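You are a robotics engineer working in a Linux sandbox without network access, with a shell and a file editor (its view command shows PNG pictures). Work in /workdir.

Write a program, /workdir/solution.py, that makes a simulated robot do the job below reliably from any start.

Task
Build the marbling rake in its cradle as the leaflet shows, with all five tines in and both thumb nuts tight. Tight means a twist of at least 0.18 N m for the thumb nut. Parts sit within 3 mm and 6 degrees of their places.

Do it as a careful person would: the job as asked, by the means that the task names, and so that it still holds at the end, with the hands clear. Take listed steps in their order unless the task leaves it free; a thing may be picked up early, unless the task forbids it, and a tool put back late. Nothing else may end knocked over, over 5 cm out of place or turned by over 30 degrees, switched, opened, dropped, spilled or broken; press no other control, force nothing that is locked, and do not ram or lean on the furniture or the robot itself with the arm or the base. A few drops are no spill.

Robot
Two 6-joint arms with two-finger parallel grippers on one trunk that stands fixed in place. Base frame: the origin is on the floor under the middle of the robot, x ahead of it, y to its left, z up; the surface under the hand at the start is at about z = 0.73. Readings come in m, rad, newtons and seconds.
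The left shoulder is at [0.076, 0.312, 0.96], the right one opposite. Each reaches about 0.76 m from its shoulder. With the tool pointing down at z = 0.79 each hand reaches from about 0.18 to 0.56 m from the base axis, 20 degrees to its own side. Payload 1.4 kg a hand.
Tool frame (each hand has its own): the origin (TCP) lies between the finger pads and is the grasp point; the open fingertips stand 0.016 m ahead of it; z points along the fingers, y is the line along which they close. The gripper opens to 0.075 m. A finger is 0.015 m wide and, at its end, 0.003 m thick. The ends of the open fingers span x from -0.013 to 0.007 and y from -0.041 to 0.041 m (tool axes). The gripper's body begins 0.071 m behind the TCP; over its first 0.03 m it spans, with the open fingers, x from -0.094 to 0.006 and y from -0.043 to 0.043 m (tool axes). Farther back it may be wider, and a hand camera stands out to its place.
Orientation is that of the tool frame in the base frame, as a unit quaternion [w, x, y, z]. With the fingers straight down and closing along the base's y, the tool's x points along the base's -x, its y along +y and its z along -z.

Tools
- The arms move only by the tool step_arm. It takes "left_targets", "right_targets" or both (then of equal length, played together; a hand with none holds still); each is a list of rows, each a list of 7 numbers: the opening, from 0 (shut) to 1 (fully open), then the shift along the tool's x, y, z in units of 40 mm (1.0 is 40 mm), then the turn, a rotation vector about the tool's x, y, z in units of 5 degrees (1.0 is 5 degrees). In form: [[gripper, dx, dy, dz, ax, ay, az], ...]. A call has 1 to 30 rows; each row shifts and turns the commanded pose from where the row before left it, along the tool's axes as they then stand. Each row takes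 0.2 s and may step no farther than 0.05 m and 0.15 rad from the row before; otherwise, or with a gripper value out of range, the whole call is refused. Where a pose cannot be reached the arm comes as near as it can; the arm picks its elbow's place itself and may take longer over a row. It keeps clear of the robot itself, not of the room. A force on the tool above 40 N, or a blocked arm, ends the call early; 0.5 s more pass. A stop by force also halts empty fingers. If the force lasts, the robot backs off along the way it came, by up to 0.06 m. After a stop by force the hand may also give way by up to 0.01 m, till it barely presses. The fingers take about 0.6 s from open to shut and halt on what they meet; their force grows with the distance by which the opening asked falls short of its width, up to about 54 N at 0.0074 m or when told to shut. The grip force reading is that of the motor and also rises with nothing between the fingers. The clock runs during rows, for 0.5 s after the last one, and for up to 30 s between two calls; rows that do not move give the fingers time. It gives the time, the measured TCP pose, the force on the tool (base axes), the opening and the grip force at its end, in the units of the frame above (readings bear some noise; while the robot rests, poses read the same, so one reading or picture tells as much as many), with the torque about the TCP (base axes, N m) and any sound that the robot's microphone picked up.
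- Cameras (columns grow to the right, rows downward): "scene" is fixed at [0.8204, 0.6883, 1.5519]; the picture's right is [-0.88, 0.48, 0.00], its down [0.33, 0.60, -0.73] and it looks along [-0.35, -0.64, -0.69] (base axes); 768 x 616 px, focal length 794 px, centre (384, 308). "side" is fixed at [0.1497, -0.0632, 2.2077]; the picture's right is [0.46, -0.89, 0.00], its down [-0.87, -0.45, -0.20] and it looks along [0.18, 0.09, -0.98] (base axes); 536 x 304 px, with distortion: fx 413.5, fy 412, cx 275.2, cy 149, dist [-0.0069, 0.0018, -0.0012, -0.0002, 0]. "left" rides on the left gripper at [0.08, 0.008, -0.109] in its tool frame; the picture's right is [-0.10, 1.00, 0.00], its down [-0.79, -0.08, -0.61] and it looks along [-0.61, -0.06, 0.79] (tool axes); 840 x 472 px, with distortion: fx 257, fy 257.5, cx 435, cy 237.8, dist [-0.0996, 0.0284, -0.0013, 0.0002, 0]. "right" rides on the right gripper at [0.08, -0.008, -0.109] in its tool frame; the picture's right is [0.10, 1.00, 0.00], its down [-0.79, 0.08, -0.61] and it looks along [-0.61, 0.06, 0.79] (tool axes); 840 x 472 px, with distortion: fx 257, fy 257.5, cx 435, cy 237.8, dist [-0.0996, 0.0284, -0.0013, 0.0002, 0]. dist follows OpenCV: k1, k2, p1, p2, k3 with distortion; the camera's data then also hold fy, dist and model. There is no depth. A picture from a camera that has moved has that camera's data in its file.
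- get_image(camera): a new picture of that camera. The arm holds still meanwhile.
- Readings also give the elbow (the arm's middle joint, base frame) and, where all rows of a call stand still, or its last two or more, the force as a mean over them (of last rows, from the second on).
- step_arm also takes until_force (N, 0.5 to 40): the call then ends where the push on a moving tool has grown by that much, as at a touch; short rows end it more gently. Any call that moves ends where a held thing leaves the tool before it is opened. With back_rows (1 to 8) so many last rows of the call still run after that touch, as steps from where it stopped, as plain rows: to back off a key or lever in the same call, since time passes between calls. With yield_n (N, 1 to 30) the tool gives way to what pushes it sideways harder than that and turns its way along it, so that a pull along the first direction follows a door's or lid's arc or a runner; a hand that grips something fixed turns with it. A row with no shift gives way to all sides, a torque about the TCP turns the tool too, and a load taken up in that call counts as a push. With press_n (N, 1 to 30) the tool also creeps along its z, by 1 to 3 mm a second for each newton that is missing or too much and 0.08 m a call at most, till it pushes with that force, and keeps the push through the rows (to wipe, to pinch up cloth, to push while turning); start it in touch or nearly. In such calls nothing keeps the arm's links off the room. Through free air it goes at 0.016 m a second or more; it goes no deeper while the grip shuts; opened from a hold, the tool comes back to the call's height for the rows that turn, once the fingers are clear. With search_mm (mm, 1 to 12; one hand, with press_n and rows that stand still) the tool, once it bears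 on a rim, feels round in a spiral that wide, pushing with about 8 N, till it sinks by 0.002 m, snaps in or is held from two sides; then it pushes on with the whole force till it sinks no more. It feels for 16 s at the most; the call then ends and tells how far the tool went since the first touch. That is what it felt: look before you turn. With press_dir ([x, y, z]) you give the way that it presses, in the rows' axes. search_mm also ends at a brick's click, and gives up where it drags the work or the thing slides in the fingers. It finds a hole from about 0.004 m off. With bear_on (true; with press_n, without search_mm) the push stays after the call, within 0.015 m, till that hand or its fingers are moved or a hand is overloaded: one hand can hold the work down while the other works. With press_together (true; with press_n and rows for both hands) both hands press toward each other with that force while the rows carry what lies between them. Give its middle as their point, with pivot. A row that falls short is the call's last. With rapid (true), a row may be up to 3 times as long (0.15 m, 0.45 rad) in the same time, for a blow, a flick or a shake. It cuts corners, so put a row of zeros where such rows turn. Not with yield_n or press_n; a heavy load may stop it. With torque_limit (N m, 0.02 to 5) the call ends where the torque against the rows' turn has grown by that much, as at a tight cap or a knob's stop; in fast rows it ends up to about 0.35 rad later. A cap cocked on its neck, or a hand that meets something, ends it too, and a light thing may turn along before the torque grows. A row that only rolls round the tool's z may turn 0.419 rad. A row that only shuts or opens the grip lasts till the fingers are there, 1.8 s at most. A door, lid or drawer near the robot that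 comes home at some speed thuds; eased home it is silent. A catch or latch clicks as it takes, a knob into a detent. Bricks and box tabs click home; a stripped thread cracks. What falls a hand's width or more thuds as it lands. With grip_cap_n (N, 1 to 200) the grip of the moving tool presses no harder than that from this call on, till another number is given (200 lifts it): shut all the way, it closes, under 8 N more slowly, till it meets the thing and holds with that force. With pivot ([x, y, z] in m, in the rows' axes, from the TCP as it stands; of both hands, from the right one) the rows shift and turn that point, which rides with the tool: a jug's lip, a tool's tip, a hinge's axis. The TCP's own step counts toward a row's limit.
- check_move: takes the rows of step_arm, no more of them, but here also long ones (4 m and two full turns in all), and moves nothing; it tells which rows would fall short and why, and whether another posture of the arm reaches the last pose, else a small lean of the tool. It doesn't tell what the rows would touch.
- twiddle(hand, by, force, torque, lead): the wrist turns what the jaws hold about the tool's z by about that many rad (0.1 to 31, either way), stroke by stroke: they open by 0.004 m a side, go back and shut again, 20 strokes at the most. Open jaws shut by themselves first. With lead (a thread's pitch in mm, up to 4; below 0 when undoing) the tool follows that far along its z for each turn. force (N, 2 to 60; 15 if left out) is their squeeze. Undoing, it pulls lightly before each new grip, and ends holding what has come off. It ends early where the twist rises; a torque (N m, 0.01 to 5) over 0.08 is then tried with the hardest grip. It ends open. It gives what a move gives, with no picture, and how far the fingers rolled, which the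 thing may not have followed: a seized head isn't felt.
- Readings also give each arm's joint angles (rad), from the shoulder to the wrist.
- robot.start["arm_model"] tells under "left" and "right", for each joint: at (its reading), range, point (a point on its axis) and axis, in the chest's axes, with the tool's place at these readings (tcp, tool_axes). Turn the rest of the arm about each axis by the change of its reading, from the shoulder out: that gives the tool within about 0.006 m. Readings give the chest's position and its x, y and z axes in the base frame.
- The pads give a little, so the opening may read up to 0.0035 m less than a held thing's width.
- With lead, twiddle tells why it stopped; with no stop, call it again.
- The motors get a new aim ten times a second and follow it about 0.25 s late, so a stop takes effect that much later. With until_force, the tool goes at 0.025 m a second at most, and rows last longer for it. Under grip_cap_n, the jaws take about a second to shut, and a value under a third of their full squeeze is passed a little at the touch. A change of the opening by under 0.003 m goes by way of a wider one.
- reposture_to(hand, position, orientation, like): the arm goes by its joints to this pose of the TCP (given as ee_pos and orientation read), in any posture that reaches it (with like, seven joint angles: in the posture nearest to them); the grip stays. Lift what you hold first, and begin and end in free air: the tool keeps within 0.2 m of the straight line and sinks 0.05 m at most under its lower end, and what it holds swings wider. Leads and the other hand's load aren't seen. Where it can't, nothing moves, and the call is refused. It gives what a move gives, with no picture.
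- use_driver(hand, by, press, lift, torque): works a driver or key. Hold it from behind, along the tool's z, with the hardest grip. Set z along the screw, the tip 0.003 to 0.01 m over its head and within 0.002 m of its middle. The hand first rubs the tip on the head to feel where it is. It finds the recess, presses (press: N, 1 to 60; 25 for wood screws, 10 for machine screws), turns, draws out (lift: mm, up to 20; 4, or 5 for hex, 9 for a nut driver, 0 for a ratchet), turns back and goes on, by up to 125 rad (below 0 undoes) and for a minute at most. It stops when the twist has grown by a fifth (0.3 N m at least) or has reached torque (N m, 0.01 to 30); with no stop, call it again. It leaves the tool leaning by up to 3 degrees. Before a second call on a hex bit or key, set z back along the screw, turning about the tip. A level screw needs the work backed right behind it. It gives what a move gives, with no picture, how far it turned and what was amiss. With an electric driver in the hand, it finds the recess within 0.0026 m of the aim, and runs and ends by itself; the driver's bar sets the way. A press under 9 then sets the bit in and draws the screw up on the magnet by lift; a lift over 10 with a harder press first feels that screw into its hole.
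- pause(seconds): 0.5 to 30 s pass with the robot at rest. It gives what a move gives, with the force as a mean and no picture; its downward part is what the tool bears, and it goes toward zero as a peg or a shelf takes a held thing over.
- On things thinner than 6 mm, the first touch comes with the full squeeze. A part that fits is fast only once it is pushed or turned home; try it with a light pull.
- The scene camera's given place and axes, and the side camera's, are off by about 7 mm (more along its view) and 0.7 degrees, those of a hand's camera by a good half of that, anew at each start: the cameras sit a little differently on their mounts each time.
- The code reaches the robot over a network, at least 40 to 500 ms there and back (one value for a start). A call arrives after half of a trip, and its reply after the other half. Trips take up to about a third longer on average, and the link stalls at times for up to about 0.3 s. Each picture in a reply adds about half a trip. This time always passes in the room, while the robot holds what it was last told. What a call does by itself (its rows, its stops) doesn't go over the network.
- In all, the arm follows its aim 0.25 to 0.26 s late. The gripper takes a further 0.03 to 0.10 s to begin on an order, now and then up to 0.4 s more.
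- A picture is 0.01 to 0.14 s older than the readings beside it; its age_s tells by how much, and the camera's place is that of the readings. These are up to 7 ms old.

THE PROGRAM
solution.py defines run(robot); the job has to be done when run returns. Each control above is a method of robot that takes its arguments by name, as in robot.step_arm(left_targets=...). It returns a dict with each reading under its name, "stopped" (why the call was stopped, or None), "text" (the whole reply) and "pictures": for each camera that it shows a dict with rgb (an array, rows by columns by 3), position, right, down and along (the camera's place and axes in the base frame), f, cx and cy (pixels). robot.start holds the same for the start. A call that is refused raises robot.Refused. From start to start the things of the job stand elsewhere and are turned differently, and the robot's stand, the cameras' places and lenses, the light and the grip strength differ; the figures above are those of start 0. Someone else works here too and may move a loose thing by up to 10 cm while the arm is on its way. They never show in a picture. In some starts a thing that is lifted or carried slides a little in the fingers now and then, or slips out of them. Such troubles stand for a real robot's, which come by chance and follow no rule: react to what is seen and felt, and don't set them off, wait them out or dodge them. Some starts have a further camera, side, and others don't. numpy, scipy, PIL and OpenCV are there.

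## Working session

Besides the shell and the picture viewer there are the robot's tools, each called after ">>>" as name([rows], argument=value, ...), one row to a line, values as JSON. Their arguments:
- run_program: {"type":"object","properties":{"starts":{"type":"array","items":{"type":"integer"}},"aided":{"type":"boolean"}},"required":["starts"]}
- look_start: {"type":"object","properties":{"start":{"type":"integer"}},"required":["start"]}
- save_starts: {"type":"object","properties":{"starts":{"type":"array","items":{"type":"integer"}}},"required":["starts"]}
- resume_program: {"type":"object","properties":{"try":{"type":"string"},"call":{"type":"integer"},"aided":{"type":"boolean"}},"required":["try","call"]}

Start 0 reads:
time_s: 0.0
left_ee_pos: [0.2549, 0.4749, 1.0254]
left_orientation: [-0.002, -0.001, 1.0, 0.008]
left_ft_force: [-0.1, 0.7, -0.3]
left_torque: [0.02, 0.02, 0.0]
left_width: 0.075
left_grasp_force: 0.1
left_joint angles: [-0.625, 0.098, 0.0, 1.543, 1.494, 1.585, -0.623]
left_elbow: [0.0969, 0.3271, 1.2229]
right_ee_pos: [0.2697, -0.4506, 0.9947]
right_orientation: [-0.002, 0.003, 1.0, -0.005]
right_ft_force: [-0.4, 0.1, 0.2]
right_torque: [-0.02, -0.04, -0.03]
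right_width: 0.075
right_grasp_force: 0.0
right_joint angles: [-0.531, 0.086, 0.0, 1.679, 1.374, 1.581, -0.525]
right_elbow: [0.097, -0.321, 1.2229]
chest position: [-0.0001, 0.0001, 0.96]
chest axes: [[1.0, 0.0, 0.0], [0.0, 1.0, 0.0], [0.0, 0.0, 1.0]]
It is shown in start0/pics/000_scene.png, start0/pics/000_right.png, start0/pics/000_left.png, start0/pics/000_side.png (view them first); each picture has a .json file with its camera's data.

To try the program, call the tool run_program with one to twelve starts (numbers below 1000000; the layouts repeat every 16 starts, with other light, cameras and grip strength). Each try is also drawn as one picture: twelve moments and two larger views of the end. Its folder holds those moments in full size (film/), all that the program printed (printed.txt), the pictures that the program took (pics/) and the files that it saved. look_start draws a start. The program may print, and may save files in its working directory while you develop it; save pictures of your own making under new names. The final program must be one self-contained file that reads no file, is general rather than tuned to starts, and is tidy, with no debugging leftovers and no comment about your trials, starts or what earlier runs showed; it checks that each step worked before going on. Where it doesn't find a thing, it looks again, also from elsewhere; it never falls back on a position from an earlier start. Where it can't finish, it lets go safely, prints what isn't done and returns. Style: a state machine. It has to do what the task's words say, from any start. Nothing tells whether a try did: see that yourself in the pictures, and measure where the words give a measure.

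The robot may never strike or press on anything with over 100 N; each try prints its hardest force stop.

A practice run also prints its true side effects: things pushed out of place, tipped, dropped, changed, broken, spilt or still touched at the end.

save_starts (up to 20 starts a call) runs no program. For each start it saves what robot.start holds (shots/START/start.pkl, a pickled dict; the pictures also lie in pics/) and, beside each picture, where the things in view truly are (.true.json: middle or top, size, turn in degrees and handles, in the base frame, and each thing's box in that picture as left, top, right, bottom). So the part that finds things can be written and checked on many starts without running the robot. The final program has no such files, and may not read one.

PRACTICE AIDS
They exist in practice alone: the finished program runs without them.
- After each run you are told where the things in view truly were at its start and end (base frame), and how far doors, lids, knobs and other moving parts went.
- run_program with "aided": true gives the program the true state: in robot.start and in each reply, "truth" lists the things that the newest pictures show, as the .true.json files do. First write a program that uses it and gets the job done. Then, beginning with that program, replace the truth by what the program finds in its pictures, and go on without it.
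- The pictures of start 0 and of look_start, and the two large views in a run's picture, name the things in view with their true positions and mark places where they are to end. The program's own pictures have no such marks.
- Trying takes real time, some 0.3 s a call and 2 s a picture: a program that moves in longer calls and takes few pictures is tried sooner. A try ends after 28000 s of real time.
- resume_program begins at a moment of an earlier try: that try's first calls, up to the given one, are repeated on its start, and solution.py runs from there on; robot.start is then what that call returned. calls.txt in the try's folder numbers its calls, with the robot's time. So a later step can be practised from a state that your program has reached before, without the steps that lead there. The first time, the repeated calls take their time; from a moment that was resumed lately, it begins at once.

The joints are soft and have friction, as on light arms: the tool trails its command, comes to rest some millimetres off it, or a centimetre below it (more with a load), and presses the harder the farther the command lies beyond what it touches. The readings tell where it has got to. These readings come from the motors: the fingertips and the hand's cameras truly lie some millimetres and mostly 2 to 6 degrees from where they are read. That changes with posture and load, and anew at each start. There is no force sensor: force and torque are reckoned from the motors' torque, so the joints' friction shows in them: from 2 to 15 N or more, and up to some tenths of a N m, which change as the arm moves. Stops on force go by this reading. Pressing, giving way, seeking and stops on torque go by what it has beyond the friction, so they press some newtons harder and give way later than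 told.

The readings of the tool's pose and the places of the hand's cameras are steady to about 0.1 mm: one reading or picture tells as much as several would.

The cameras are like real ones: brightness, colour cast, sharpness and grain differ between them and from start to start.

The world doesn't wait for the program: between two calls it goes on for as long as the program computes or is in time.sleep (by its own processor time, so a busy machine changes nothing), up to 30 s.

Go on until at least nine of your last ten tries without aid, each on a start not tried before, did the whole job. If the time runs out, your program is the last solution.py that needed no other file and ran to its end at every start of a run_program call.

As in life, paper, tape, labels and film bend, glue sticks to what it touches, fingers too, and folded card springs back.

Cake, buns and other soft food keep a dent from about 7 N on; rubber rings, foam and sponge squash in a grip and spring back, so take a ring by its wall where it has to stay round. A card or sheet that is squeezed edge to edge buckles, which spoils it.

```bash
cd /workdir; ls -laR . | head -50; cat start0/pics/*.json; nproc; free -g; python3 -V; pip list 2>/dev/null
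```

```text
.:
total 16
drwxr-xr-x  4 agent agent 4096 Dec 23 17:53 .
drwxr-xr-x 22 root  root  4096 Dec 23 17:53 ..
drwxr-xr-x  2 agent agent 4096 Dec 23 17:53 pics
drwxr-xr-x  3 agent agent 4096 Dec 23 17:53 start0

./pics:
total 8
drwxr-xr-x 2 agent agent 4096 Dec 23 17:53 .
drwxr-xr-x 4 agent agent 4096 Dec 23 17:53 ..

./start0:
total 12
drwxr-xr-x 3 agent agent 4096 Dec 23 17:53 .
drwxr-xr-x 4 agent agent 4096 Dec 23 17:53 ..
drwxr-xr-x 2 agent agent 4096 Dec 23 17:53 pics

./start0/pics:
total 1860
drwxr-xr-x 2 agent agent   4096 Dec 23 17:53 .
drwxr-xr-x 3 agent agent   4096 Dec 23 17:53 ..
-rw-r--r-- 1 agent agent    278 Jan  1  1970 000_left.json
-rw-r--r-- 1 agent agent 378108 Jan  1  1970 000_left.png
-rw-r--r-- 1 agent agent    276 Jan  1  1970 000_right.json
-rw-r--r-- 1 agent agent 543271 Jan  1  1970 000_right.png
-rw-r--r-- 1 agent agent    198 Jan  1  1970 000_scene.json
-rw-r--r-- 1 agent agent 704174 Jan  1  1970 000_scene.png
-rw-r--r-- 1 agent agent    278 Jan  1  1970 000_side.json
-rw-r--r-- 1 agent agent 247401 Jan  1  1970 000_side.png
{"position": [0.1746, 0.4803, 1.1352], "right": [0.0947, 0.9954, 0.0137], "down": [0.7902, -0.0836, 0.6071], "along": [0.6055, -0.0466, -0.7944], "f": 257.0, "cx": 435.0, "cy": 237.8, "fy": 257.5, "dist": [-0.0996, 0.0284, -0.0013, 0.0002, 0], "model": "radial", "age_s": 0.051}{"position": [0.1897, -0.4577, 1.104], "right": [-0.0932, 0.9956, -0.0108], "down": [0.7903, 0.0807, 0.6075], "along": [0.6056, 0.048, -0.7943], "f": 257.0, "cx": 435.0, "cy": 237.8, "fy": 257.5, "dist": [-0.0996, 0.0284, -0.0013, 0.0002, 0], "model": "radial", "age_s": 0.04}{"position": [0.8204, 0.6883, 1.5519], "right": [-0.8786, 0.4776, 0.0], "down": [0.3285, 0.6043, -0.7258], "along": [-0.3467, -0.6377, -0.6879], "f": 793.8, "cx": 384.0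, "cy": 308.0, "age_s": 0.028}{"position": [0.1497, -0.0632, 2.2077], "right": [0.4639, -0.8859, 0.0], "down": [-0.8674, -0.4542, -0.203], "along": [0.1799, 0.0942, -0.9792], "f": 413.5, "cx": 275.2, "cy": 149.0, "fy": 412.0, "dist": [-0.0069, 0.0018, -0.0012, -0.0002, 0], "model": "radial", "age_s": 0.031}2
               total        used        free      shared  buff/cache   available
Mem:               3           0           3           0           0           3
Swap:              0           0           0
Python 3.13.15
```

View /workdir/start0/pics/000_scene.png

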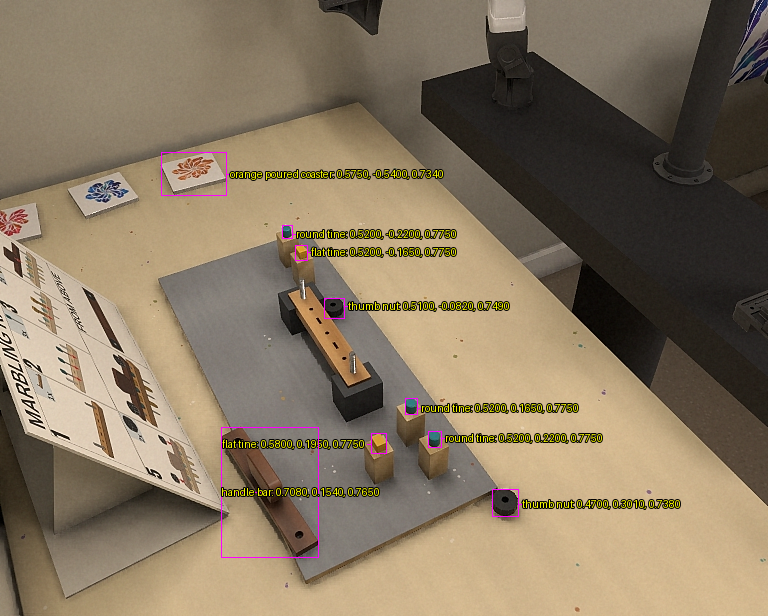

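View /workdir/start0/pics/000_right.png

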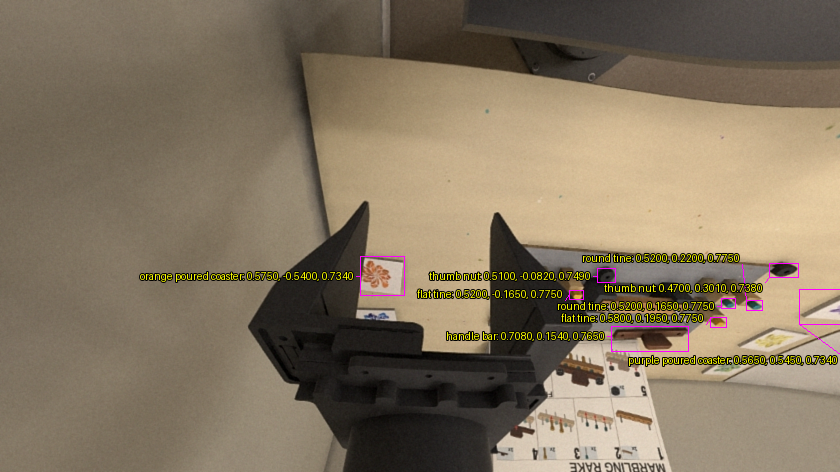

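View /workdir/start0/pics/000_left.png

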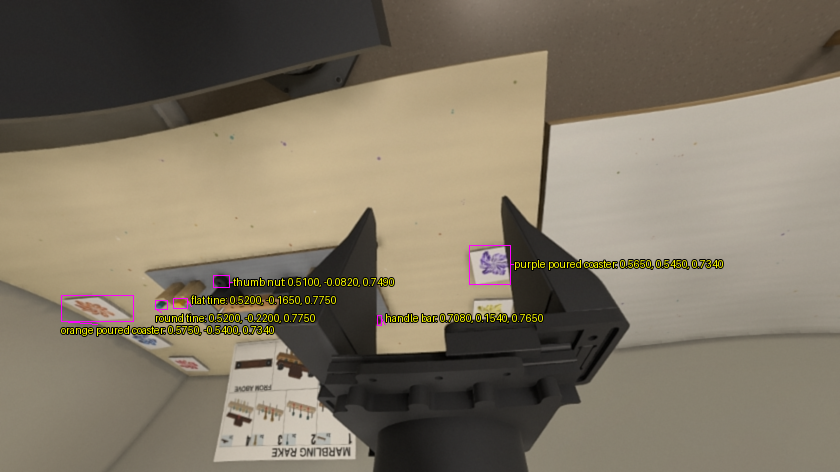

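View /workdir/start0/pics/000_side.png

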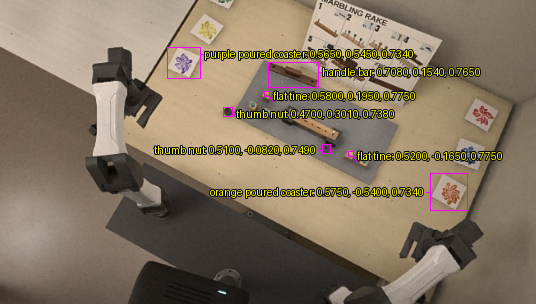

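>>> save_starts(starts=[0,1,2,3,4,5,6,7,8,9,10,11,12,13,14,15])

```text
shots/0: start.pkl, pics/000_scene.true.json, pics/000_right.true.json, pics/000_left.true.json, pics/000_side.true.json
shots/1: start.pkl, pics/000_scene.true.json, pics/000_right.true.json, pics/000_left.true.json, pics/000_side.true.json
shots/2: start.pkl, pics/000_scene.true.json, pics/000_right.true.json, pics/000_left.true.json, pics/000_side.true.json
shots/3: start.pkl, pics/000_scene.true.json, pics/000_right.true.json, pics/000_left.true.json, pics/000_side.true.json
shots/4: start.pkl, pics/000_scene.true.json, pics/000_right.true.json, pics/000_left.true.json, pics/000_side.true.json
shots/5: start.pkl, pics/000_scene.true.json, pics/000_right.true.json, pics/000_left.true.json, pics/000_side.true.json
shots/6: start.pkl, pics/000_scene.true.json, pics/000_right.true.json, pics/000_left.true.json, pics/000_side.true.json
shots/7: start.pkl, pics/000_scene.true.json, pics/000_right.true.json, pics/000_left.true.json, pics/000_side.true.json
shots/8: start.pkl, pics/000_scene.true.json, pics/000_right.true.json, pics/000_left.true.json, pics/000_side.true.json
shots/9: start.pkl, pics/000_scene.true.json, pics/000_right.true.json, pics/000_left.true.json, pics/000_side.true.json
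shots/10: start.pkl, pics/000_scene.true.json, pics/000_right.true.json, pics/000_left.true.json, pics/000_side.true.json
shots/11: start.pkl, pics/000_scene.true.json, pics/000_right.true.json, pics/000_left.true.json, pics/000_side.true.json
shots/12: start.pkl, pics/000_scene.true.json, pics/000_right.true.json, pics/000_left.true.json, pics/000_side.true.json
shots/13: start.pkl, pics/000_scene.true.json, pics/000_right.true.json, pics/000_left.true.json, pics/000_side.true.json
shots/14: start.pkl, pics/000_scene.true.json, pics/000_right.true.json, pics/000_left.true.json, pics/000_side.true.json
shots/15: start.pkl, pics/000_scene.true.json, pics/000_right.true.json, pics/000_left.true.json, pics/000_side.true.json
```

```bash
cd /workdir; ls -R shots | head -40; cat shots/0/pics/*scene.true.json; python3 -c "import numpy, scipy, cv2, PIL; print(numpy.__version__, scipy.__version__, cv2.__version__, PIL.__version__)"; python3 -c "import matplotlib; print(matplotlib.__version__)"
```

```text
shots:
0
1
10
11
12
13
14
15
2
3
4
5
6
7
8
9

shots/0:
pics
start.pkl

shots/0/pics:
000_left.json
000_left.png
000_left.true.json
000_right.json
000_right.png
000_right.true.json
000_scene.json
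000_scene.png
000_scene.true.json
000_side.json
000_side.png
000_side.true.json

shots/1:
pics
start.pkl

{"time_s": 0.0, "things": [{"name": "round tine", "centre": [0.52, 0.22, 0.775], "size": [0.014, 0.014, 0.064], "yaw": -90.0, "tilt": 0, "foot_top_z": [0.743, 0.807], "box": [428, 431, 441, 447]}, {"name": "round tine", "centre": [0.52, 0.165, 0.775], "size": [0.014, 0.014, 0.064], "yaw": -90.0, "tilt": 0, "foot_top_z": [0.743, 0.807], "box": [405, 398, 417, 414]}, {"name": "round tine", "centre": [0.52, -0.22, 0.775], "size": [0.014, 0.014, 0.064], "yaw": -90.0, "tilt": 0, "foot_top_z": [0.743, 0.807], "box": [282, 225, 292, 238]}, {"name": "flat tine", "centre": [0.58, 0.195, 0.775], "size": [0.016, 0.012, 0.064], "yaw": -90.0, "tilt": 0, "foot_top_z": [0.743, 0.807], "box": [371, 433, 386, 453]}, {"name": "flat tine", "centre": [0.52, -0.165, 0.775], "size": [0.016, 0.012, 0.064], "yaw": -90.0, "tilt": 0, "foot_top_z": [0.743, 0.807], "box": [295, 245, 307, 260]}, {"name": "handle bar", "centre": [0.708, 0.154, 0.765], "size": [0.192, 0.028, 0.048], "yaw": 96.0, "tilt": 0, "foot_top_z": [0.741, 0.789], "box": [221, 427, 318, 557]}, {"name": "thumb nut", "centre": [0.47, 0.301, 0.738], "size": [0.029, 0.029, 0.017], "yaw": 100.0, "tilt": 0, "foot_top_z": [0.73, 0.747], "box": [492, 489, 518, 516]}, {"name": "thumb nut", "centre": [0.51, -0.082, 0.749], "size": [0.029, 0.029, 0.017], "yaw": -36.0, "tilt": 0, "foot_top_z": [0.741, 0.758], "box": [324, 298, 344, 318]}, {"name": "orange poured coaster", "centre": [0.575, -0.54, 0.734], "size": [0.095, 0.095, 0.008], "yaw": -93.0, "tilt": 0, "foot_top_z": [0.73, 0.738], "box": [161, 152, 226, 195]}, {"name": "purple poured coaster", "centre": [0.565, 0.545, 0.734], "size": [0.095, 0.095, 0.008], "yaw": -86.0, "tilt": 0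, "foot_top_z": [0.73, 0.738]}]}2.3.5 1.16.1 4.12.0 12.3.0Traceback (most recent call last):
  File "<string>", line 1, in <module>
    import matplotlib; print(matplotlib.__version__)
    ^^^^^^^^^^^^^^^^^
ModuleNotFoundError: No module named 'matplotlib'
```

```bash
cd /workdir; cat > dump.py <<'E'
import pickle, json, numpy as np, cv2, glob, os
s=pickle.load(open('shots/0/start.pkl','rb'))
for k,v in s.items():
    if k=='pictures':
        for c,p in v.items(): print(c,{a:(b if a!='rgb' else b.shape) for a,b in p.items()})
    else: print(k, repr(v))
for i in range(16):
    s=pickle.load(open(f'shots/{i}/start.pkl','rb'))
    print('----',i, list(s['pictures']), s['left_ee_pos'], s['right_ee_pos'], s['chest position'] if 'chest position' in s else '', s['pictures']['scene']['position'], s['pictures']['scene']['rgb'].shape)
    seen={}
    for f in sorted(glob.glob(f'shots/{i}/pics/*.true.json')):
        for t in json.load(open(f))['things']:
            seen[(t['name'],tuple(t['centre']))]=t
    for k in sorted(seen):
        t=seen[k]
        if 'coaster' in k[0]: continue
        print('  ',t['name'],t['centre'],t['size'],t['yaw'],t['tilt'],t['foot_top_z'], [x for x in t if x not in ('name','centre','size','yaw','tilt','foot_top_z','box')])
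E
python3 dump.py
```

```text
stopped None
text 'time_s: 0.0\nleft_ee_pos: [0.2549, 0.4749, 1.0254]\nleft_orientation: [-0.002, -0.001, 1.0, 0.008]\nleft_ft_force: [-0.1, 0.7, -0.3]\nleft_torque: [0.02, 0.02, 0.0]\nleft_width: 0.075\nleft_grasp_force: 0.1\nleft_joint angles: [-0.625, 0.098, 0.0, 1.543, 1.494, 1.585, -0.623]\nleft_elbow: [0.0969, 0.3271, 1.2229]\nright_ee_pos: [0.2697, -0.4506, 0.9947]\nright_orientation: [-0.002, 0.003, 1.0, -0.005]\nright_ft_force: [-0.4, 0.1, 0.2]\nright_torque: [-0.02, -0.04, -0.03]\nright_width: 0.075\nright_grasp_force: 0.0\nright_joint angles: [-0.531, 0.086, 0.0, 1.679, 1.374, 1.581, -0.525]\nright_elbow: [0.097, -0.321, 1.2229]\nchest position: [-0.0001, 0.0001, 0.96]\nchest axes: [[1.0, 0.0, 0.0], [0.0, 1.0, 0.0], [0.0, 0.0, 1.0]]'
time_s 0.0
left_ee_pos [0.2549, 0.4749, 1.0254]
left_orientation [-0.002, -0.001, 1.0, 0.008]
left_ft_force [-0.1, 0.7, -0.3]
left_torque [0.02, 0.02, 0.0]
left_width 0.075
left_grasp_force 0.1
left_joint angles [-0.625, 0.098, 0.0, 1.543, 1.494, 1.585, -0.623]
left_elbow [0.0969, 0.3271, 1.2229]
right_ee_pos [0.2697, -0.4506, 0.9947]
right_orientation [-0.002, 0.003, 1.0, -0.005]
right_ft_force [-0.4, 0.1, 0.2]
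right_torque [-0.02, -0.04, -0.03]
right_width 0.075
right_grasp_force 0.0
right_joint angles [-0.531, 0.086, 0.0, 1.679, 1.374, 1.581, -0.525]
right_elbow [0.097, -0.321, 1.2229]
chest position [-0.0001, 0.0001, 0.96]
chest axes [[1.0, 0.0, 0.0], [0.0, 1.0, 0.0], [0.0, 0.0, 1.0]]
scene {'position': array([0.8204, 0.6883, 1.5519]), 'right': array([-0.8786,  0.4776,  0.    ]), 'down': array([ 0.3285,  0.6043, -0.7258]), 'along': array([-0.3467, -0.6377, -0.6879]), 'f': 793.8, 'cx': 384.0, 'cy': 308.0, 'age_s': 0.028, 'rgb': (616, 768, 3)}
right {'position': array([ 0.1897, -0.4577,  1.104 ]), 'right': array([-0.0932,  0.9956, -0.0108]), 'down': array([0.7903, 0.0807, 0.6075]), 'along': array([ 0.6056,  0.048 , -0.7943]), 'f': 257.0, 'cx': 435.0, 'cy': 237.8, 'fy': 257.5, 'dist': array([-0.0996,  0.0284, -0.0013,  0.0002,  0.    ]), 'model': 'radial', 'age_s': 0.04, 'rgb': (472, 840, 3)}
left {'position': array([0.1746, 0.4803, 1.1352]), 'right': array([0.0947, 0.9954, 0.0137]), 'down': array([ 0.7902, -0.0836,  0.6071]), 'along': array([ 0.6055, -0.0466, -0.7944]), 'f': 257.0, 'cx': 435.0, 'cy': 237.8, 'fy': 257.5, 'dist': array([-0.0996,  0.0284, -0.0013,  0.0002,  0.    ]), 'model': 'radial', 'age_s': 0.051, 'rgb': (472, 840, 3)}
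side {'position': array([ 0.1497, -0.0632,  2.2077]), 'right': array([ 0.4639, -0.8859,  0.    ]), 'down': array([-0.8674, -0.4542, -0.203 ]), 'along': array([ 0.1799,  0.0942, -0.9792]), 'f': 413.5, 'cx': 275.2, 'cy': 149.0, 'fy': 412.0, 'dist': array([-0.0069,  0.0018, -0.0012, -0.0002,  0.    ]), 'model': 'radial', 'age_s': 0.031, 'rgb': (304, 536, 3)}
arm_model {'left': {'at': [-0.6243, 0.09826, 0.0, 1.54252, 1.49435, 1.58441, -0.62273], 'range': [[-2.58309, 3.01942], [-1.53589, 2.05949], [0.0, 0.0], [0.03491, 3.05433], [-1.53589, 1.53589], [0.03491, 3.10669], [-2.05949, 2.05949]], 'point': [[0.06, 0.3, -0.0409], [0.0762, 0.3117, 0.0], [0.0762, 0.3117, 0.0], [0.0972, 0.3268, 0.2627], [0.2989, 0.4721, 0.3054], [0.3314, 0.4955, 0.2317], [0.2992, 0.473, 0.1961]], 'axis': [[0.0, 0.0, -1.0], [-0.5846, 0.8113, 0.0], [0.0, 0.0, 0.0], [-0.5846, 0.8113, 0.0], [-0.5846, 0.8113, 0.0], [0.8113, 0.5846, 0.0065], [0.0028, -0.0149, 0.9999]], 'slides': [False, False, False, False, False, False, False], 'tcp': [0.2549, 0.4748, 0.0653], 'tool_axes': [[-1.0, -0.0017, 0.0027], [-0.0016, 0.9999, 0.0149], [-0.0028, 0.0149, -0.9999]]}, 'right': {'at': [-0.52988, 0.08517, 0.0, 1.67953, 1.37392, 1.58162, -0.52465], 'range': [[-2.58309, 3.01942], [-1.53589, 2.05949], [0.0, 0.0], [0.03491, 3.05433], [-1.53589, 1.53589], [0.03491, 3.10669], [-2.05949, 2.05949]], 'point': [[0.06, -0.3, -0.0409], [0.0773, -0.3101, 0.0], [0.0773, -0.3101, 0.0], [0.0966, -0.3214, 0.263], [0.3141, -0.4488, 0.2747], [0.3483, -0.4689, 0.2008], [0.3141, -0.4493, 0.1654]], 'axis': [[0.0, 0.0, 1.0], [0.5054, 0.8629, 0.0], [0.0, 0.0, 0.0], [0.5054, 0.8629, 0.0], [0.5054, 0.8629, 0.0], [-0.8629, 0.5054, -0.003], [-0.0029, -0.0109, -0.9999]], 'slides': [False, False, False, False, False, False, False], 'tcp': [0.2698, -0.4505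, 0.0346], 'tool_axes': [[-1.0, 0.0052, 0.0028], [0.0052, 0.9999, -0.0109], [-0.0029, -0.0109, -0.9999]]}}
---- 0 ['scene', 'right', 'left', 'side'] [0.2549, 0.4749, 1.0254] [0.2697, -0.4506, 0.9947] [-0.0001, 0.0001, 0.96] [0.8204 0.6883 1.5519] (616, 768, 3)
   flat tine [0.52, -0.165, 0.775] [0.016, 0.012, 0.064] -90.0 0 [0.743, 0.807] []
   flat tine [0.58, 0.195, 0.775] [0.016, 0.012, 0.064] -90.0 0 [0.743, 0.807] []
   handle bar [0.708, 0.154, 0.765] [0.192, 0.028, 0.048] 96.0 0 [0.741, 0.789] []
   round tine [0.52, -0.22, 0.775] [0.014, 0.014, 0.064] -90.0 0 [0.743, 0.807] []
   round tine [0.52, 0.165, 0.775] [0.014, 0.014, 0.064] -90.0 0 [0.743, 0.807] []
   round tine [0.52, 0.22, 0.775] [0.014, 0.014, 0.064] -90.0 0 [0.743, 0.807] []
   thumb nut [0.47, 0.301, 0.738] [0.029, 0.029, 0.017] 100.0 0 [0.73, 0.747] []
   thumb nut [0.51, -0.082, 0.749] [0.029, 0.029, 0.017] -36.0 0 [0.741, 0.758] []
---- 1 ['scene', 'right', 'left', 'side'] [0.2614, 0.4685, 0.9973] [0.2655, -0.4577, 0.9954] [0.0001, -0.0, 0.96] [0.6578 0.859  1.8804] (616, 768, 3)
   flat tine [0.47, -0.165, 0.775] [0.016, 0.012, 0.064] -90.0 0 [0.743, 0.807] []
   flat tine [0.53, 0.195, 0.775] [0.016, 0.012, 0.064] -90.0 0 [0.743, 0.807] []
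   handle bar [0.582, 0.034, 0.765] [0.192, 0.028, 0.048] 75.0 0 [0.741, 0.789] []
   round tine [0.47, -0.22, 0.775] [0.014, 0.014, 0.064] -90.0 0 [0.743, 0.807] []
   round tine [0.47, 0.165, 0.775] [0.014, 0.014, 0.064] -90.0 0 [0.743, 0.807] []
   round tine [0.47, 0.22, 0.775] [0.014, 0.014, 0.064] -90.0 0 [0.743, 0.807] []
   thumb nut [0.405, 0.202, 0.743] [0.029, 0.029, 0.017] 62.0 45 [0.722, 0.763] []
   thumb nut [0.653, -0.055, 0.749] [0.029, 0.029, 0.017] -38.0 0 [0.741, 0.758] []
---- 2 ['scene', 'right', 'left', 'side'] [0.2899, 0.4178, 0.997] [0.3246, -0.2229, 0.9983] [0.0001, 0.0002, 0.9599] [0.5565 0.7294 1.5365] (616, 768, 3)
   flat tine [0.47, -0.215, 0.775] [0.016, 0.012, 0.064] -90.0 0 [0.743, 0.807] []
   flat tine [0.53, 0.145, 0.775] [0.016, 0.012, 0.064] -90.0 0 [0.743, 0.807] []
   handle bar [0.615, -0.05, 0.765] [0.192, 0.028, 0.048] -90.0 0 [0.741, 0.789] []
   rake head [0.505, -0.05, 0.804] [0.192, 0.032, 0.051] -90.0 0 [0.779, 0.83] []
   rake parts board [0.54, -0.05, 0.761] [0.56, 0.25, 0.063] -90.0 0 [0.73, 0.793] []
   round tine [0.47, -0.27, 0.775] [0.014, 0.014, 0.064] -90.0 0 [0.743, 0.807] []
   round tine [0.47, 0.115, 0.775] [0.014, 0.014, 0.064] -90.0 0 [0.743, 0.807] []
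   round tine [0.47, 0.17, 0.775] [0.014, 0.014, 0.064] -90.0 0 [0.743, 0.807] []
   thumb nut [0.438, -0.119, 0.749] [0.029, 0.029, 0.017] 86.0 0 [0.741, 0.758] []
   thumb nut [0.537, -0.013, 0.749] [0.029, 0.029, 0.017] -120.0 0 [0.741, 0.758] []
---- 3 ['scene', 'right', 'left', 'side'] [0.2703, 0.4583, 0.9961] [0.2879, -0.1696, 1.0285] [-0.0001, -0.0002, 0.96] [ 0.8058 -0.4552  1.5324] (616, 768, 3)
   flat tine [0.52, -0.165, 0.775] [0.016, 0.012, 0.064] -90.0 0 [0.743, 0.807] []
   flat tine [0.58, 0.195, 0.775] [0.016, 0.012, 0.064] -90.0 0 [0.743, 0.807] []
   handle bar [0.583, 0.299, 0.761] [0.192, 0.028, 0.048] -12.0 13 [0.73, 0.792] []
   rake head [0.555, 0.0, 0.804] [0.192, 0.032, 0.051] -90.0 0 [0.779, 0.83] []
   rake parts board [0.59, 0.0, 0.761] [0.56, 0.25, 0.063] -90.0 0 [0.73, 0.793] []
   round tine [0.52, -0.22, 0.775] [0.014, 0.014, 0.064] -90.0 0 [0.743, 0.807] []
   round tine [0.52, 0.165, 0.775] [0.014, 0.014, 0.064] -90.0 0 [0.743, 0.807] []
   round tine [0.52, 0.22, 0.775] [0.014, 0.014, 0.064] -90.0 0 [0.743, 0.807] []
   thumb nut [0.479, 0.021, 0.749] [0.029, 0.029, 0.017] -142.0 0 [0.741, 0.758] []
   thumb nut [0.607, 0.074, 0.749] [0.029, 0.029, 0.017] 97.0 0 [0.741, 0.758] []
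---- 4 ['scene', 'right', 'left', 'side'] [0.235, 0.4918, 0.9974] [0.2858, -0.4282, 0.9953] [-0.0, -0.0, 0.96] [0.5897 0.6617 1.6656] (616, 768, 3)
   flat tine [0.47, -0.115, 0.775] [0.016, 0.012, 0.064] -90.0 0 [0.743, 0.807] []
   flat tine [0.53, 0.245, 0.775] [0.016, 0.012, 0.064] -90.0 0 [0.743, 0.807] []
   handle bar [0.597, -0.215, 0.765] [0.192, 0.028, 0.048] -84.0 0 [0.741, 0.789] []
   round tine [0.47, -0.17, 0.775] [0.014, 0.014, 0.064] -90.0 0 [0.743, 0.807] []
   round tine [0.47, 0.215, 0.775] [0.014, 0.014, 0.064] -90.0 0 [0.743, 0.807] []
   round tine [0.47, 0.27, 0.775] [0.014, 0.014, 0.064] -90.0 0 [0.743, 0.807] []
   thumb nut [0.445, 0.173, 0.749] [0.029, 0.029, 0.017] 41.0 0 [0.741, 0.758] []
   thumb nut [0.468, 0.35, 0.738] [0.029, 0.029, 0.017] -46.0 0 [0.73, 0.747] []
---- 5 ['scene', 'right', 'left', 'side'] [0.3009, 0.3917, 0.9976] [0.2951, -0.2613, 0.9985] [0.0002, 0.0, 0.9599] [0.8248 0.5393 1.5515] (616, 768, 3)
   flat tine [0.47, -0.315, 0.775] [0.016, 0.012, 0.064] -90.0 0 [0.743, 0.807] []
   flat tine [0.53, 0.045, 0.775] [0.016, 0.012, 0.064] -90.0 0 [0.743, 0.807] []
   handle bar [0.604, -0.38, 0.765] [0.192, 0.028, 0.048] 99.0 0 [0.741, 0.789] []
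   rake head [0.505, -0.15, 0.804] [0.192, 0.032, 0.051] -90.0 0 [0.779, 0.83] []
   rake parts board [0.54, -0.15, 0.761] [0.56, 0.25, 0.063] -90.0 0 [0.73, 0.793] []
   round tine [0.47, -0.37, 0.775] [0.014, 0.014, 0.064] -90.0 0 [0.743, 0.807] []
   round tine [0.47, 0.015, 0.775] [0.014, 0.014, 0.064] -90.0 0 [0.743, 0.807] []
   round tine [0.47, 0.07, 0.775] [0.014, 0.014, 0.064] -90.0 0 [0.743, 0.807] []
   thumb nut [0.442, -0.102, 0.749] [0.029, 0.029, 0.017] 135.0 0 [0.741, 0.758] []
   thumb nut [0.526, -0.018, 0.749] [0.029, 0.029, 0.017] 50.0 0 [0.741, 0.758] []
---- 6 ['scene', 'right', 'left', 'side'] [0.2606, 0.4641, 0.9968] [0.3003, -0.1439, 0.9987] [0.0, -0.0001, 0.9602] [0.8097 0.6556 1.5362] (616, 768, 3)
   flat tine [0.52, -0.165, 0.775] [0.016, 0.012, 0.064] -90.0 0 [0.743, 0.807] []
   flat tine [0.58, 0.195, 0.775] [0.016, 0.012, 0.064] -90.0 0 [0.743, 0.807] []
   handle bar [0.629, -0.126, 0.765] [0.192, 0.028, 0.048] 178.0 0 [0.741, 0.789] []
   rake head [0.555, 0.0, 0.804] [0.192, 0.032, 0.051] -90.0 0 [0.779, 0.83] []
   rake parts board [0.59, 0.0, 0.761] [0.56, 0.25, 0.063] -90.0 0 [0.73, 0.793] []
   round tine [0.52, -0.22, 0.775] [0.014, 0.014, 0.064] -90.0 0 [0.743, 0.807] []
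   round tine [0.52, 0.165, 0.775] [0.014, 0.014, 0.064] -90.0 0 [0.743, 0.807] []
   round tine [0.52, 0.22, 0.775] [0.014, 0.014, 0.064] -90.0 0 [0.743, 0.807] []
   thumb nut [0.454, -0.008, 0.741] [0.029, 0.029, 0.017] -82.0 19 [0.728, 0.754] []
   thumb nut [0.471, 0.187, 0.749] [0.029, 0.029, 0.017] -21.0 0 [0.741, 0.758] []
---- 7 ['scene', 'right', 'left', 'side'] [0.2878, 0.429, 0.9969] [0.2826, -0.1781, 0.9989] [0.0, 0.0003, 0.9601] [0.2197 0.5101 1.672 ] (616, 768, 3)
   flat tine [0.47, -0.265, 0.775] [0.016, 0.012, 0.064] -90.0 0 [0.743, 0.807] []
   flat tine [0.53, 0.095, 0.775] [0.016, 0.012, 0.064] -90.0 0 [0.743, 0.807] []
   handle bar [0.626, -0.085, 0.765] [0.192, 0.028, 0.048] -56.0 0 [0.741, 0.789] []
   rake head [0.505, -0.1, 0.804] [0.192, 0.032, 0.051] -90.0 0 [0.779, 0.83] []
   rake parts board [0.54, -0.1, 0.761] [0.56, 0.25, 0.063] -90.0 0 [0.73, 0.793] []
   round tine [0.47, -0.32, 0.775] [0.014, 0.014, 0.064] -90.0 0 [0.743, 0.807] []
   round tine [0.47, 0.065, 0.775] [0.014, 0.014, 0.064] -90.0 0 [0.743, 0.807] []
   round tine [0.47, 0.12, 0.775] [0.014, 0.014, 0.064] -90.0 0 [0.743, 0.807] []
   thumb nut [0.402, -0.023, 0.742] [0.029, 0.029, 0.017] 98.0 34 [0.724, 0.76] []
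   thumb nut [0.606, 0.168, 0.749] [0.029, 0.029, 0.017] -171.0 0 [0.741, 0.758] []
---- 8 ['scene', 'right', 'left', 'side'] [0.2856, 0.1746, 0.9989] [0.3142, -0.1177, 0.999] [0.0, 0.0001, 0.9597] [0.3305 0.6631 1.4586] (616, 768, 3)
   flat tine [0.52, -0.115, 0.775] [0.016, 0.012, 0.064] -90.0 0 [0.743, 0.807] []
   flat tine [0.58, 0.245, 0.775] [0.016, 0.012, 0.064] -90.0 0 [0.743, 0.807] []
   handle bar [0.448, -0.027, 0.754] [0.192, 0.028, 0.048] -92.0 0 [0.73, 0.778] []
   rake head [0.555, 0.05, 0.804] [0.192, 0.032, 0.051] -90.0 0 [0.779, 0.83] []
   rake parts board [0.59, 0.05, 0.761] [0.56, 0.25, 0.063] -90.0 0 [0.73, 0.793] []
   round tine [0.52, -0.17, 0.775] [0.014, 0.014, 0.064] -90.0 0 [0.743, 0.807] []
   round tine [0.52, 0.215, 0.775] [0.014, 0.014, 0.064] -90.0 0 [0.743, 0.807] []
   round tine [0.52, 0.27, 0.775] [0.014, 0.014, 0.064] -90.0 0 [0.743, 0.807] []
   thumb nut [0.433, -0.159, 0.738] [0.029, 0.029, 0.017] -137.0 180 [0.73, 0.747] []
   thumb nut [0.438, 0.1, 0.738] [0.029, 0.029, 0.017] 118.0 0 [0.73, 0.747] []
---- 9 ['scene', 'right', 'left', 'side'] [0.271, 0.4557, 0.9985] [0.2861, -0.1702, 0.9986] [0.0001, -0.0001, 0.9599] [0.0748 0.5467 1.6347] (616, 768, 3)
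   flat tine [0.52, -0.165, 0.775] [0.016, 0.012, 0.064] -90.0 0 [0.743, 0.807] []
   flat tine [0.58, 0.195, 0.775] [0.016, 0.012, 0.064] -90.0 0 [0.743, 0.807] []
   handle bar [0.663, -0.057, 0.765] [0.192, 0.028, 0.048] -107.0 0 [0.741, 0.789] []
   rake head [0.555, 0.0, 0.804] [0.192, 0.032, 0.051] -90.0 0 [0.779, 0.83] []
   rake parts board [0.59, 0.0, 0.761] [0.56, 0.25, 0.063] -90.0 0 [0.73, 0.793] []
   round tine [0.52, -0.22, 0.775] [0.014, 0.014, 0.064] -90.0 0 [0.743, 0.807] []
   round tine [0.52, 0.165, 0.775] [0.014, 0.014, 0.064] -90.0 0 [0.743, 0.807] []
   round tine [0.52, 0.22, 0.775] [0.014, 0.014, 0.064] -90.0 0 [0.743, 0.807] []
   thumb nut [0.441, 0.051, 0.738] [0.029, 0.029, 0.017] 68.0 0 [0.73, 0.747] []
   thumb nut [0.474, -0.055, 0.749] [0.029, 0.029, 0.017] -130.0 0 [0.741, 0.758] []
---- 10 ['scene', 'right', 'left', 'side'] [0.2855, 0.428, 0.9949] [0.3347, -0.2527, 1.0195] [-0.0001, -0.0001, 0.9601] [0.4032 1.1429 1.5494] (616, 768, 3)
   flat tine [0.47, -0.265, 0.775] [0.016, 0.012, 0.064] -90.0 0 [0.743, 0.807] []
   flat tine [0.53, 0.095, 0.775] [0.016, 0.012, 0.064] -90.0 0 [0.743, 0.807] []
   handle bar [0.372, -0.018, 0.761] [0.192, 0.028, 0.048] -49.0 5 [0.73, 0.792] []
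   rake head [0.505, -0.1, 0.804] [0.192, 0.032, 0.051] -90.0 0 [0.779, 0.83] []
   rake parts board [0.54, -0.1, 0.761] [0.56, 0.25, 0.063] -90.0 0 [0.73, 0.793] []
   round tine [0.47, -0.32, 0.775] [0.014, 0.014, 0.064] -90.0 0 [0.743, 0.807] []
   round tine [0.47, 0.065, 0.775] [0.014, 0.014, 0.064] -90.0 0 [0.743, 0.807] []
   round tine [0.47, 0.12, 0.775] [0.014, 0.014, 0.064] -90.0 0 [0.743, 0.807] []
   thumb nut [0.588, 0.16, 0.749] [0.029, 0.029, 0.017] -109.0 0 [0.741, 0.758] []
   thumb nut [0.615, -0.246, 0.749] [0.029, 0.029, 0.017] 60.0 0 [0.741, 0.758] []
---- 11 ['scene', 'right', 'left', 'side'] [0.2782, 0.4401, 0.9961] [0.3272, -0.2207, 0.9985] [-0.0001, 0.0001, 0.9602] [0.2007 0.5141 1.6454] (616, 768, 3)
   flat tine [0.52, -0.165, 0.775] [0.016, 0.012, 0.064] -90.0 0 [0.743, 0.807] []
   flat tine [0.58, 0.195, 0.775] [0.016, 0.012, 0.064] -90.0 0 [0.743, 0.807] []
   handle bar [0.658, 0.142, 0.765] [0.192, 0.028, 0.048] -67.0 0 [0.741, 0.789] []
   rake head [0.555, 0.0, 0.804] [0.192, 0.032, 0.051] -90.0 0 [0.779, 0.83] []
   rake parts board [0.59, 0.0, 0.761] [0.56, 0.25, 0.063] -90.0 0 [0.73, 0.793] []
   round tine [0.52, -0.22, 0.775] [0.014, 0.014, 0.064] -90.0 0 [0.743, 0.807] []
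   round tine [0.52, 0.165, 0.775] [0.014, 0.014, 0.064] -90.0 0 [0.743, 0.807] []
   round tine [0.52, 0.22, 0.775] [0.014, 0.014, 0.064] -90.0 0 [0.743, 0.807] []
   thumb nut [0.511, -0.063, 0.749] [0.029, 0.029, 0.017] -96.0 0 [0.741, 0.758] []
   thumb nut [0.712, -0.139, 0.749] [0.029, 0.029, 0.017] -146.0 0 [0.741, 0.758] []
---- 12 ['scene', 'right', 'left', 'side'] [0.2658, 0.4628, 0.9965] [0.2608, -0.4625, 0.9973] [0.0001, 0.0001, 0.9598] [0.2843 0.6987 1.5819] (616, 768, 3)
   flat tine [0.52, -0.165, 0.775] [0.016, 0.012, 0.064] -90.0 0 [0.743, 0.807] []
   flat tine [0.58, 0.195, 0.775] [0.016, 0.012, 0.064] -90.0 0 [0.743, 0.807] []
   handle bar [0.638, -0.109, 0.765] [0.192, 0.028, 0.048] -99.0 0 [0.741, 0.789] []
   round tine [0.52, -0.22, 0.775] [0.014, 0.014, 0.064] -90.0 0 [0.743, 0.807] []
   round tine [0.52, 0.165, 0.775] [0.014, 0.014, 0.064] -90.0 0 [0.743, 0.807] []
   round tine [0.52, 0.22, 0.775] [0.014, 0.014, 0.064] -90.0 0 [0.743, 0.807] []
   thumb nut [0.555, -0.298, 0.738] [0.029, 0.029, 0.017] -50.0 0 [0.73, 0.747] []
   thumb nut [0.617, 0.137, 0.749] [0.029, 0.029, 0.017] 140.0 0 [0.741, 0.758] []
---- 13 ['scene', 'right', 'left', 'side'] [0.2771, 0.4398, 0.9971] [0.2448, -0.4846, 0.9972] [0.0001, 0.0, 0.9598] [0.7119 0.6564 1.5768] (616, 768, 3)
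   flat tine [0.47, -0.215, 0.775] [0.016, 0.012, 0.064] -90.0 0 [0.743, 0.807] []
   flat tine [0.53, 0.145, 0.775] [0.016, 0.012, 0.064] -90.0 0 [0.743, 0.807] []
   handle bar [0.37, -0.088, 0.761] [0.192, 0.028, 0.048] 55.0 6 [0.73, 0.791] []
   round tine [0.47, -0.27, 0.775] [0.014, 0.014, 0.064] -90.0 0 [0.743, 0.807] []
   round tine [0.47, 0.115, 0.775] [0.014, 0.014, 0.064] -90.0 0 [0.743, 0.807] []
   round tine [0.47, 0.17, 0.775] [0.014, 0.014, 0.064] -90.0 0 [0.743, 0.807] []
   thumb nut [0.527, -0.288, 0.749] [0.029, 0.029, 0.017] 120.0 0 [0.741, 0.758] []
   thumb nut [0.562, 0.102, 0.749] [0.029, 0.029, 0.017] 47.0 0 [0.741, 0.758] []
---- 14 ['scene', 'right', 'left', 'side'] [0.2707, 0.4516, 1.0184] [0.2867, -0.1706, 0.999] [0.0, -0.0, 0.9601] [0.2307 0.5047 1.6749] (616, 768, 3)
   flat tine [0.47, -0.215, 0.775] [0.016, 0.012, 0.064] -90.0 0 [0.743, 0.807] []
   flat tine [0.53, 0.145, 0.775] [0.016, 0.012, 0.064] -90.0 0 [0.743, 0.807] []
   handle bar [0.638, -0.293, 0.765] [0.192, 0.028, 0.048] 67.0 0 [0.741, 0.789] []
   rake head [0.505, -0.05, 0.804] [0.192, 0.032, 0.051] -90.0 0 [0.779, 0.83] []
   rake parts board [0.54, -0.05, 0.761] [0.56, 0.25, 0.063] -90.0 0 [0.73, 0.793] []
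   round tine [0.47, -0.27, 0.775] [0.014, 0.014, 0.064] -90.0 0 [0.743, 0.807] []
   round tine [0.47, 0.115, 0.775] [0.014, 0.014, 0.064] -90.0 0 [0.743, 0.807] []
   round tine [0.47, 0.17, 0.775] [0.014, 0.014, 0.064] -90.0 0 [0.743, 0.807] []
   thumb nut [0.376, -0.095, 0.738] [0.029, 0.029, 0.017] 89.0 0 [0.73, 0.747] []
   thumb nut [0.482, 0.251, 0.738] [0.029, 0.029, 0.017] -133.0 0 [0.73, 0.747] []
---- 15 ['scene', 'right', 'left', 'side'] [0.2719, 0.4476, 0.9975] [0.3014, -0.1452, 0.9989] [0.0002, 0.0001, 0.96] [0.1203 0.5341 1.6816] (616, 768, 3)
   flat tine [0.52, -0.165, 0.775] [0.016, 0.012, 0.064] -90.0 0 [0.743, 0.807] []
   flat tine [0.58, 0.195, 0.775] [0.016, 0.012, 0.064] -90.0 0 [0.743, 0.807] []
   handle bar [0.677, 0.017, 0.765] [0.192, 0.028, 0.048] -116.0 0 [0.741, 0.789] []
   rake head [0.555, 0.0, 0.804] [0.192, 0.032, 0.051] -90.0 0 [0.779, 0.83] []
   rake parts board [0.59, 0.0, 0.761] [0.56, 0.25, 0.063] -90.0 0 [0.73, 0.793] []
   round tine [0.52, -0.22, 0.775] [0.014, 0.014, 0.064] -90.0 0 [0.743, 0.807] []
   round tine [0.52, 0.165, 0.775] [0.014, 0.014, 0.064] -90.0 0 [0.743, 0.807] []
   round tine [0.52, 0.22, 0.775] [0.014, 0.014, 0.064] -90.0 0 [0.743, 0.807] []
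   thumb nut [0.424, 0.002, 0.738] [0.029, 0.029, 0.017] -169.0 0 [0.73, 0.747] []
   thumb nut [0.525, 0.006, 0.749] [0.029, 0.029, 0.017] -178.0 0 [0.741, 0.758] []
```

```bash
cd /workdir; mkdir -p v; cat > mont.py <<'E'
import sys, cv2, numpy as np
def mont(files, out, cols, scale=1.0):
    ims=[cv2.imread(f) if isinstance(f,str) else f for f in files]
    h=max(i.shape[0] for i in ims); w=max(i.shape[1] for i in ims)
    rows=(len(ims)+cols-1)//cols
    M=np.zeros((rows*h,cols*w,3),np.uint8)
    for k,i in enumerate(ims):
        M[k//cols*h:k//cols*h+i.shape[0],k%cols*w:k%cols*w+i.shape[1]]=i
    if scale!=1: M=cv2.resize(M,None,fx=scale,fy=scale,interpolation=cv2.INTER_AREA if scale<1 else cv2.INTER_CUBIC)
    cv2.imwrite(out,M)
if __name__=='__main__':
    mont(sys.argv[4:],sys.argv[1],int(sys.argv[2]),float(sys.argv[3]))
E
python3 mont.py v/a.png 2 1 shots/{1,2,3,4}/pics/000_scene.png
python3 mont.py v/b.png 2 1 shots/{6,7,8,10}/pics/000_scene.png
python3 - <<'E'
import cv2
i=cv2.imread('/workdir/shots/0/pics/000_scene.png')
cv2.imwrite('/workdir/v/c.png',cv2.resize(i[200:600,0:540],None,fx=2.6,fy=2.6,interpolation=cv2.INTER_CUBIC))
E
```

```text
(no output)
```

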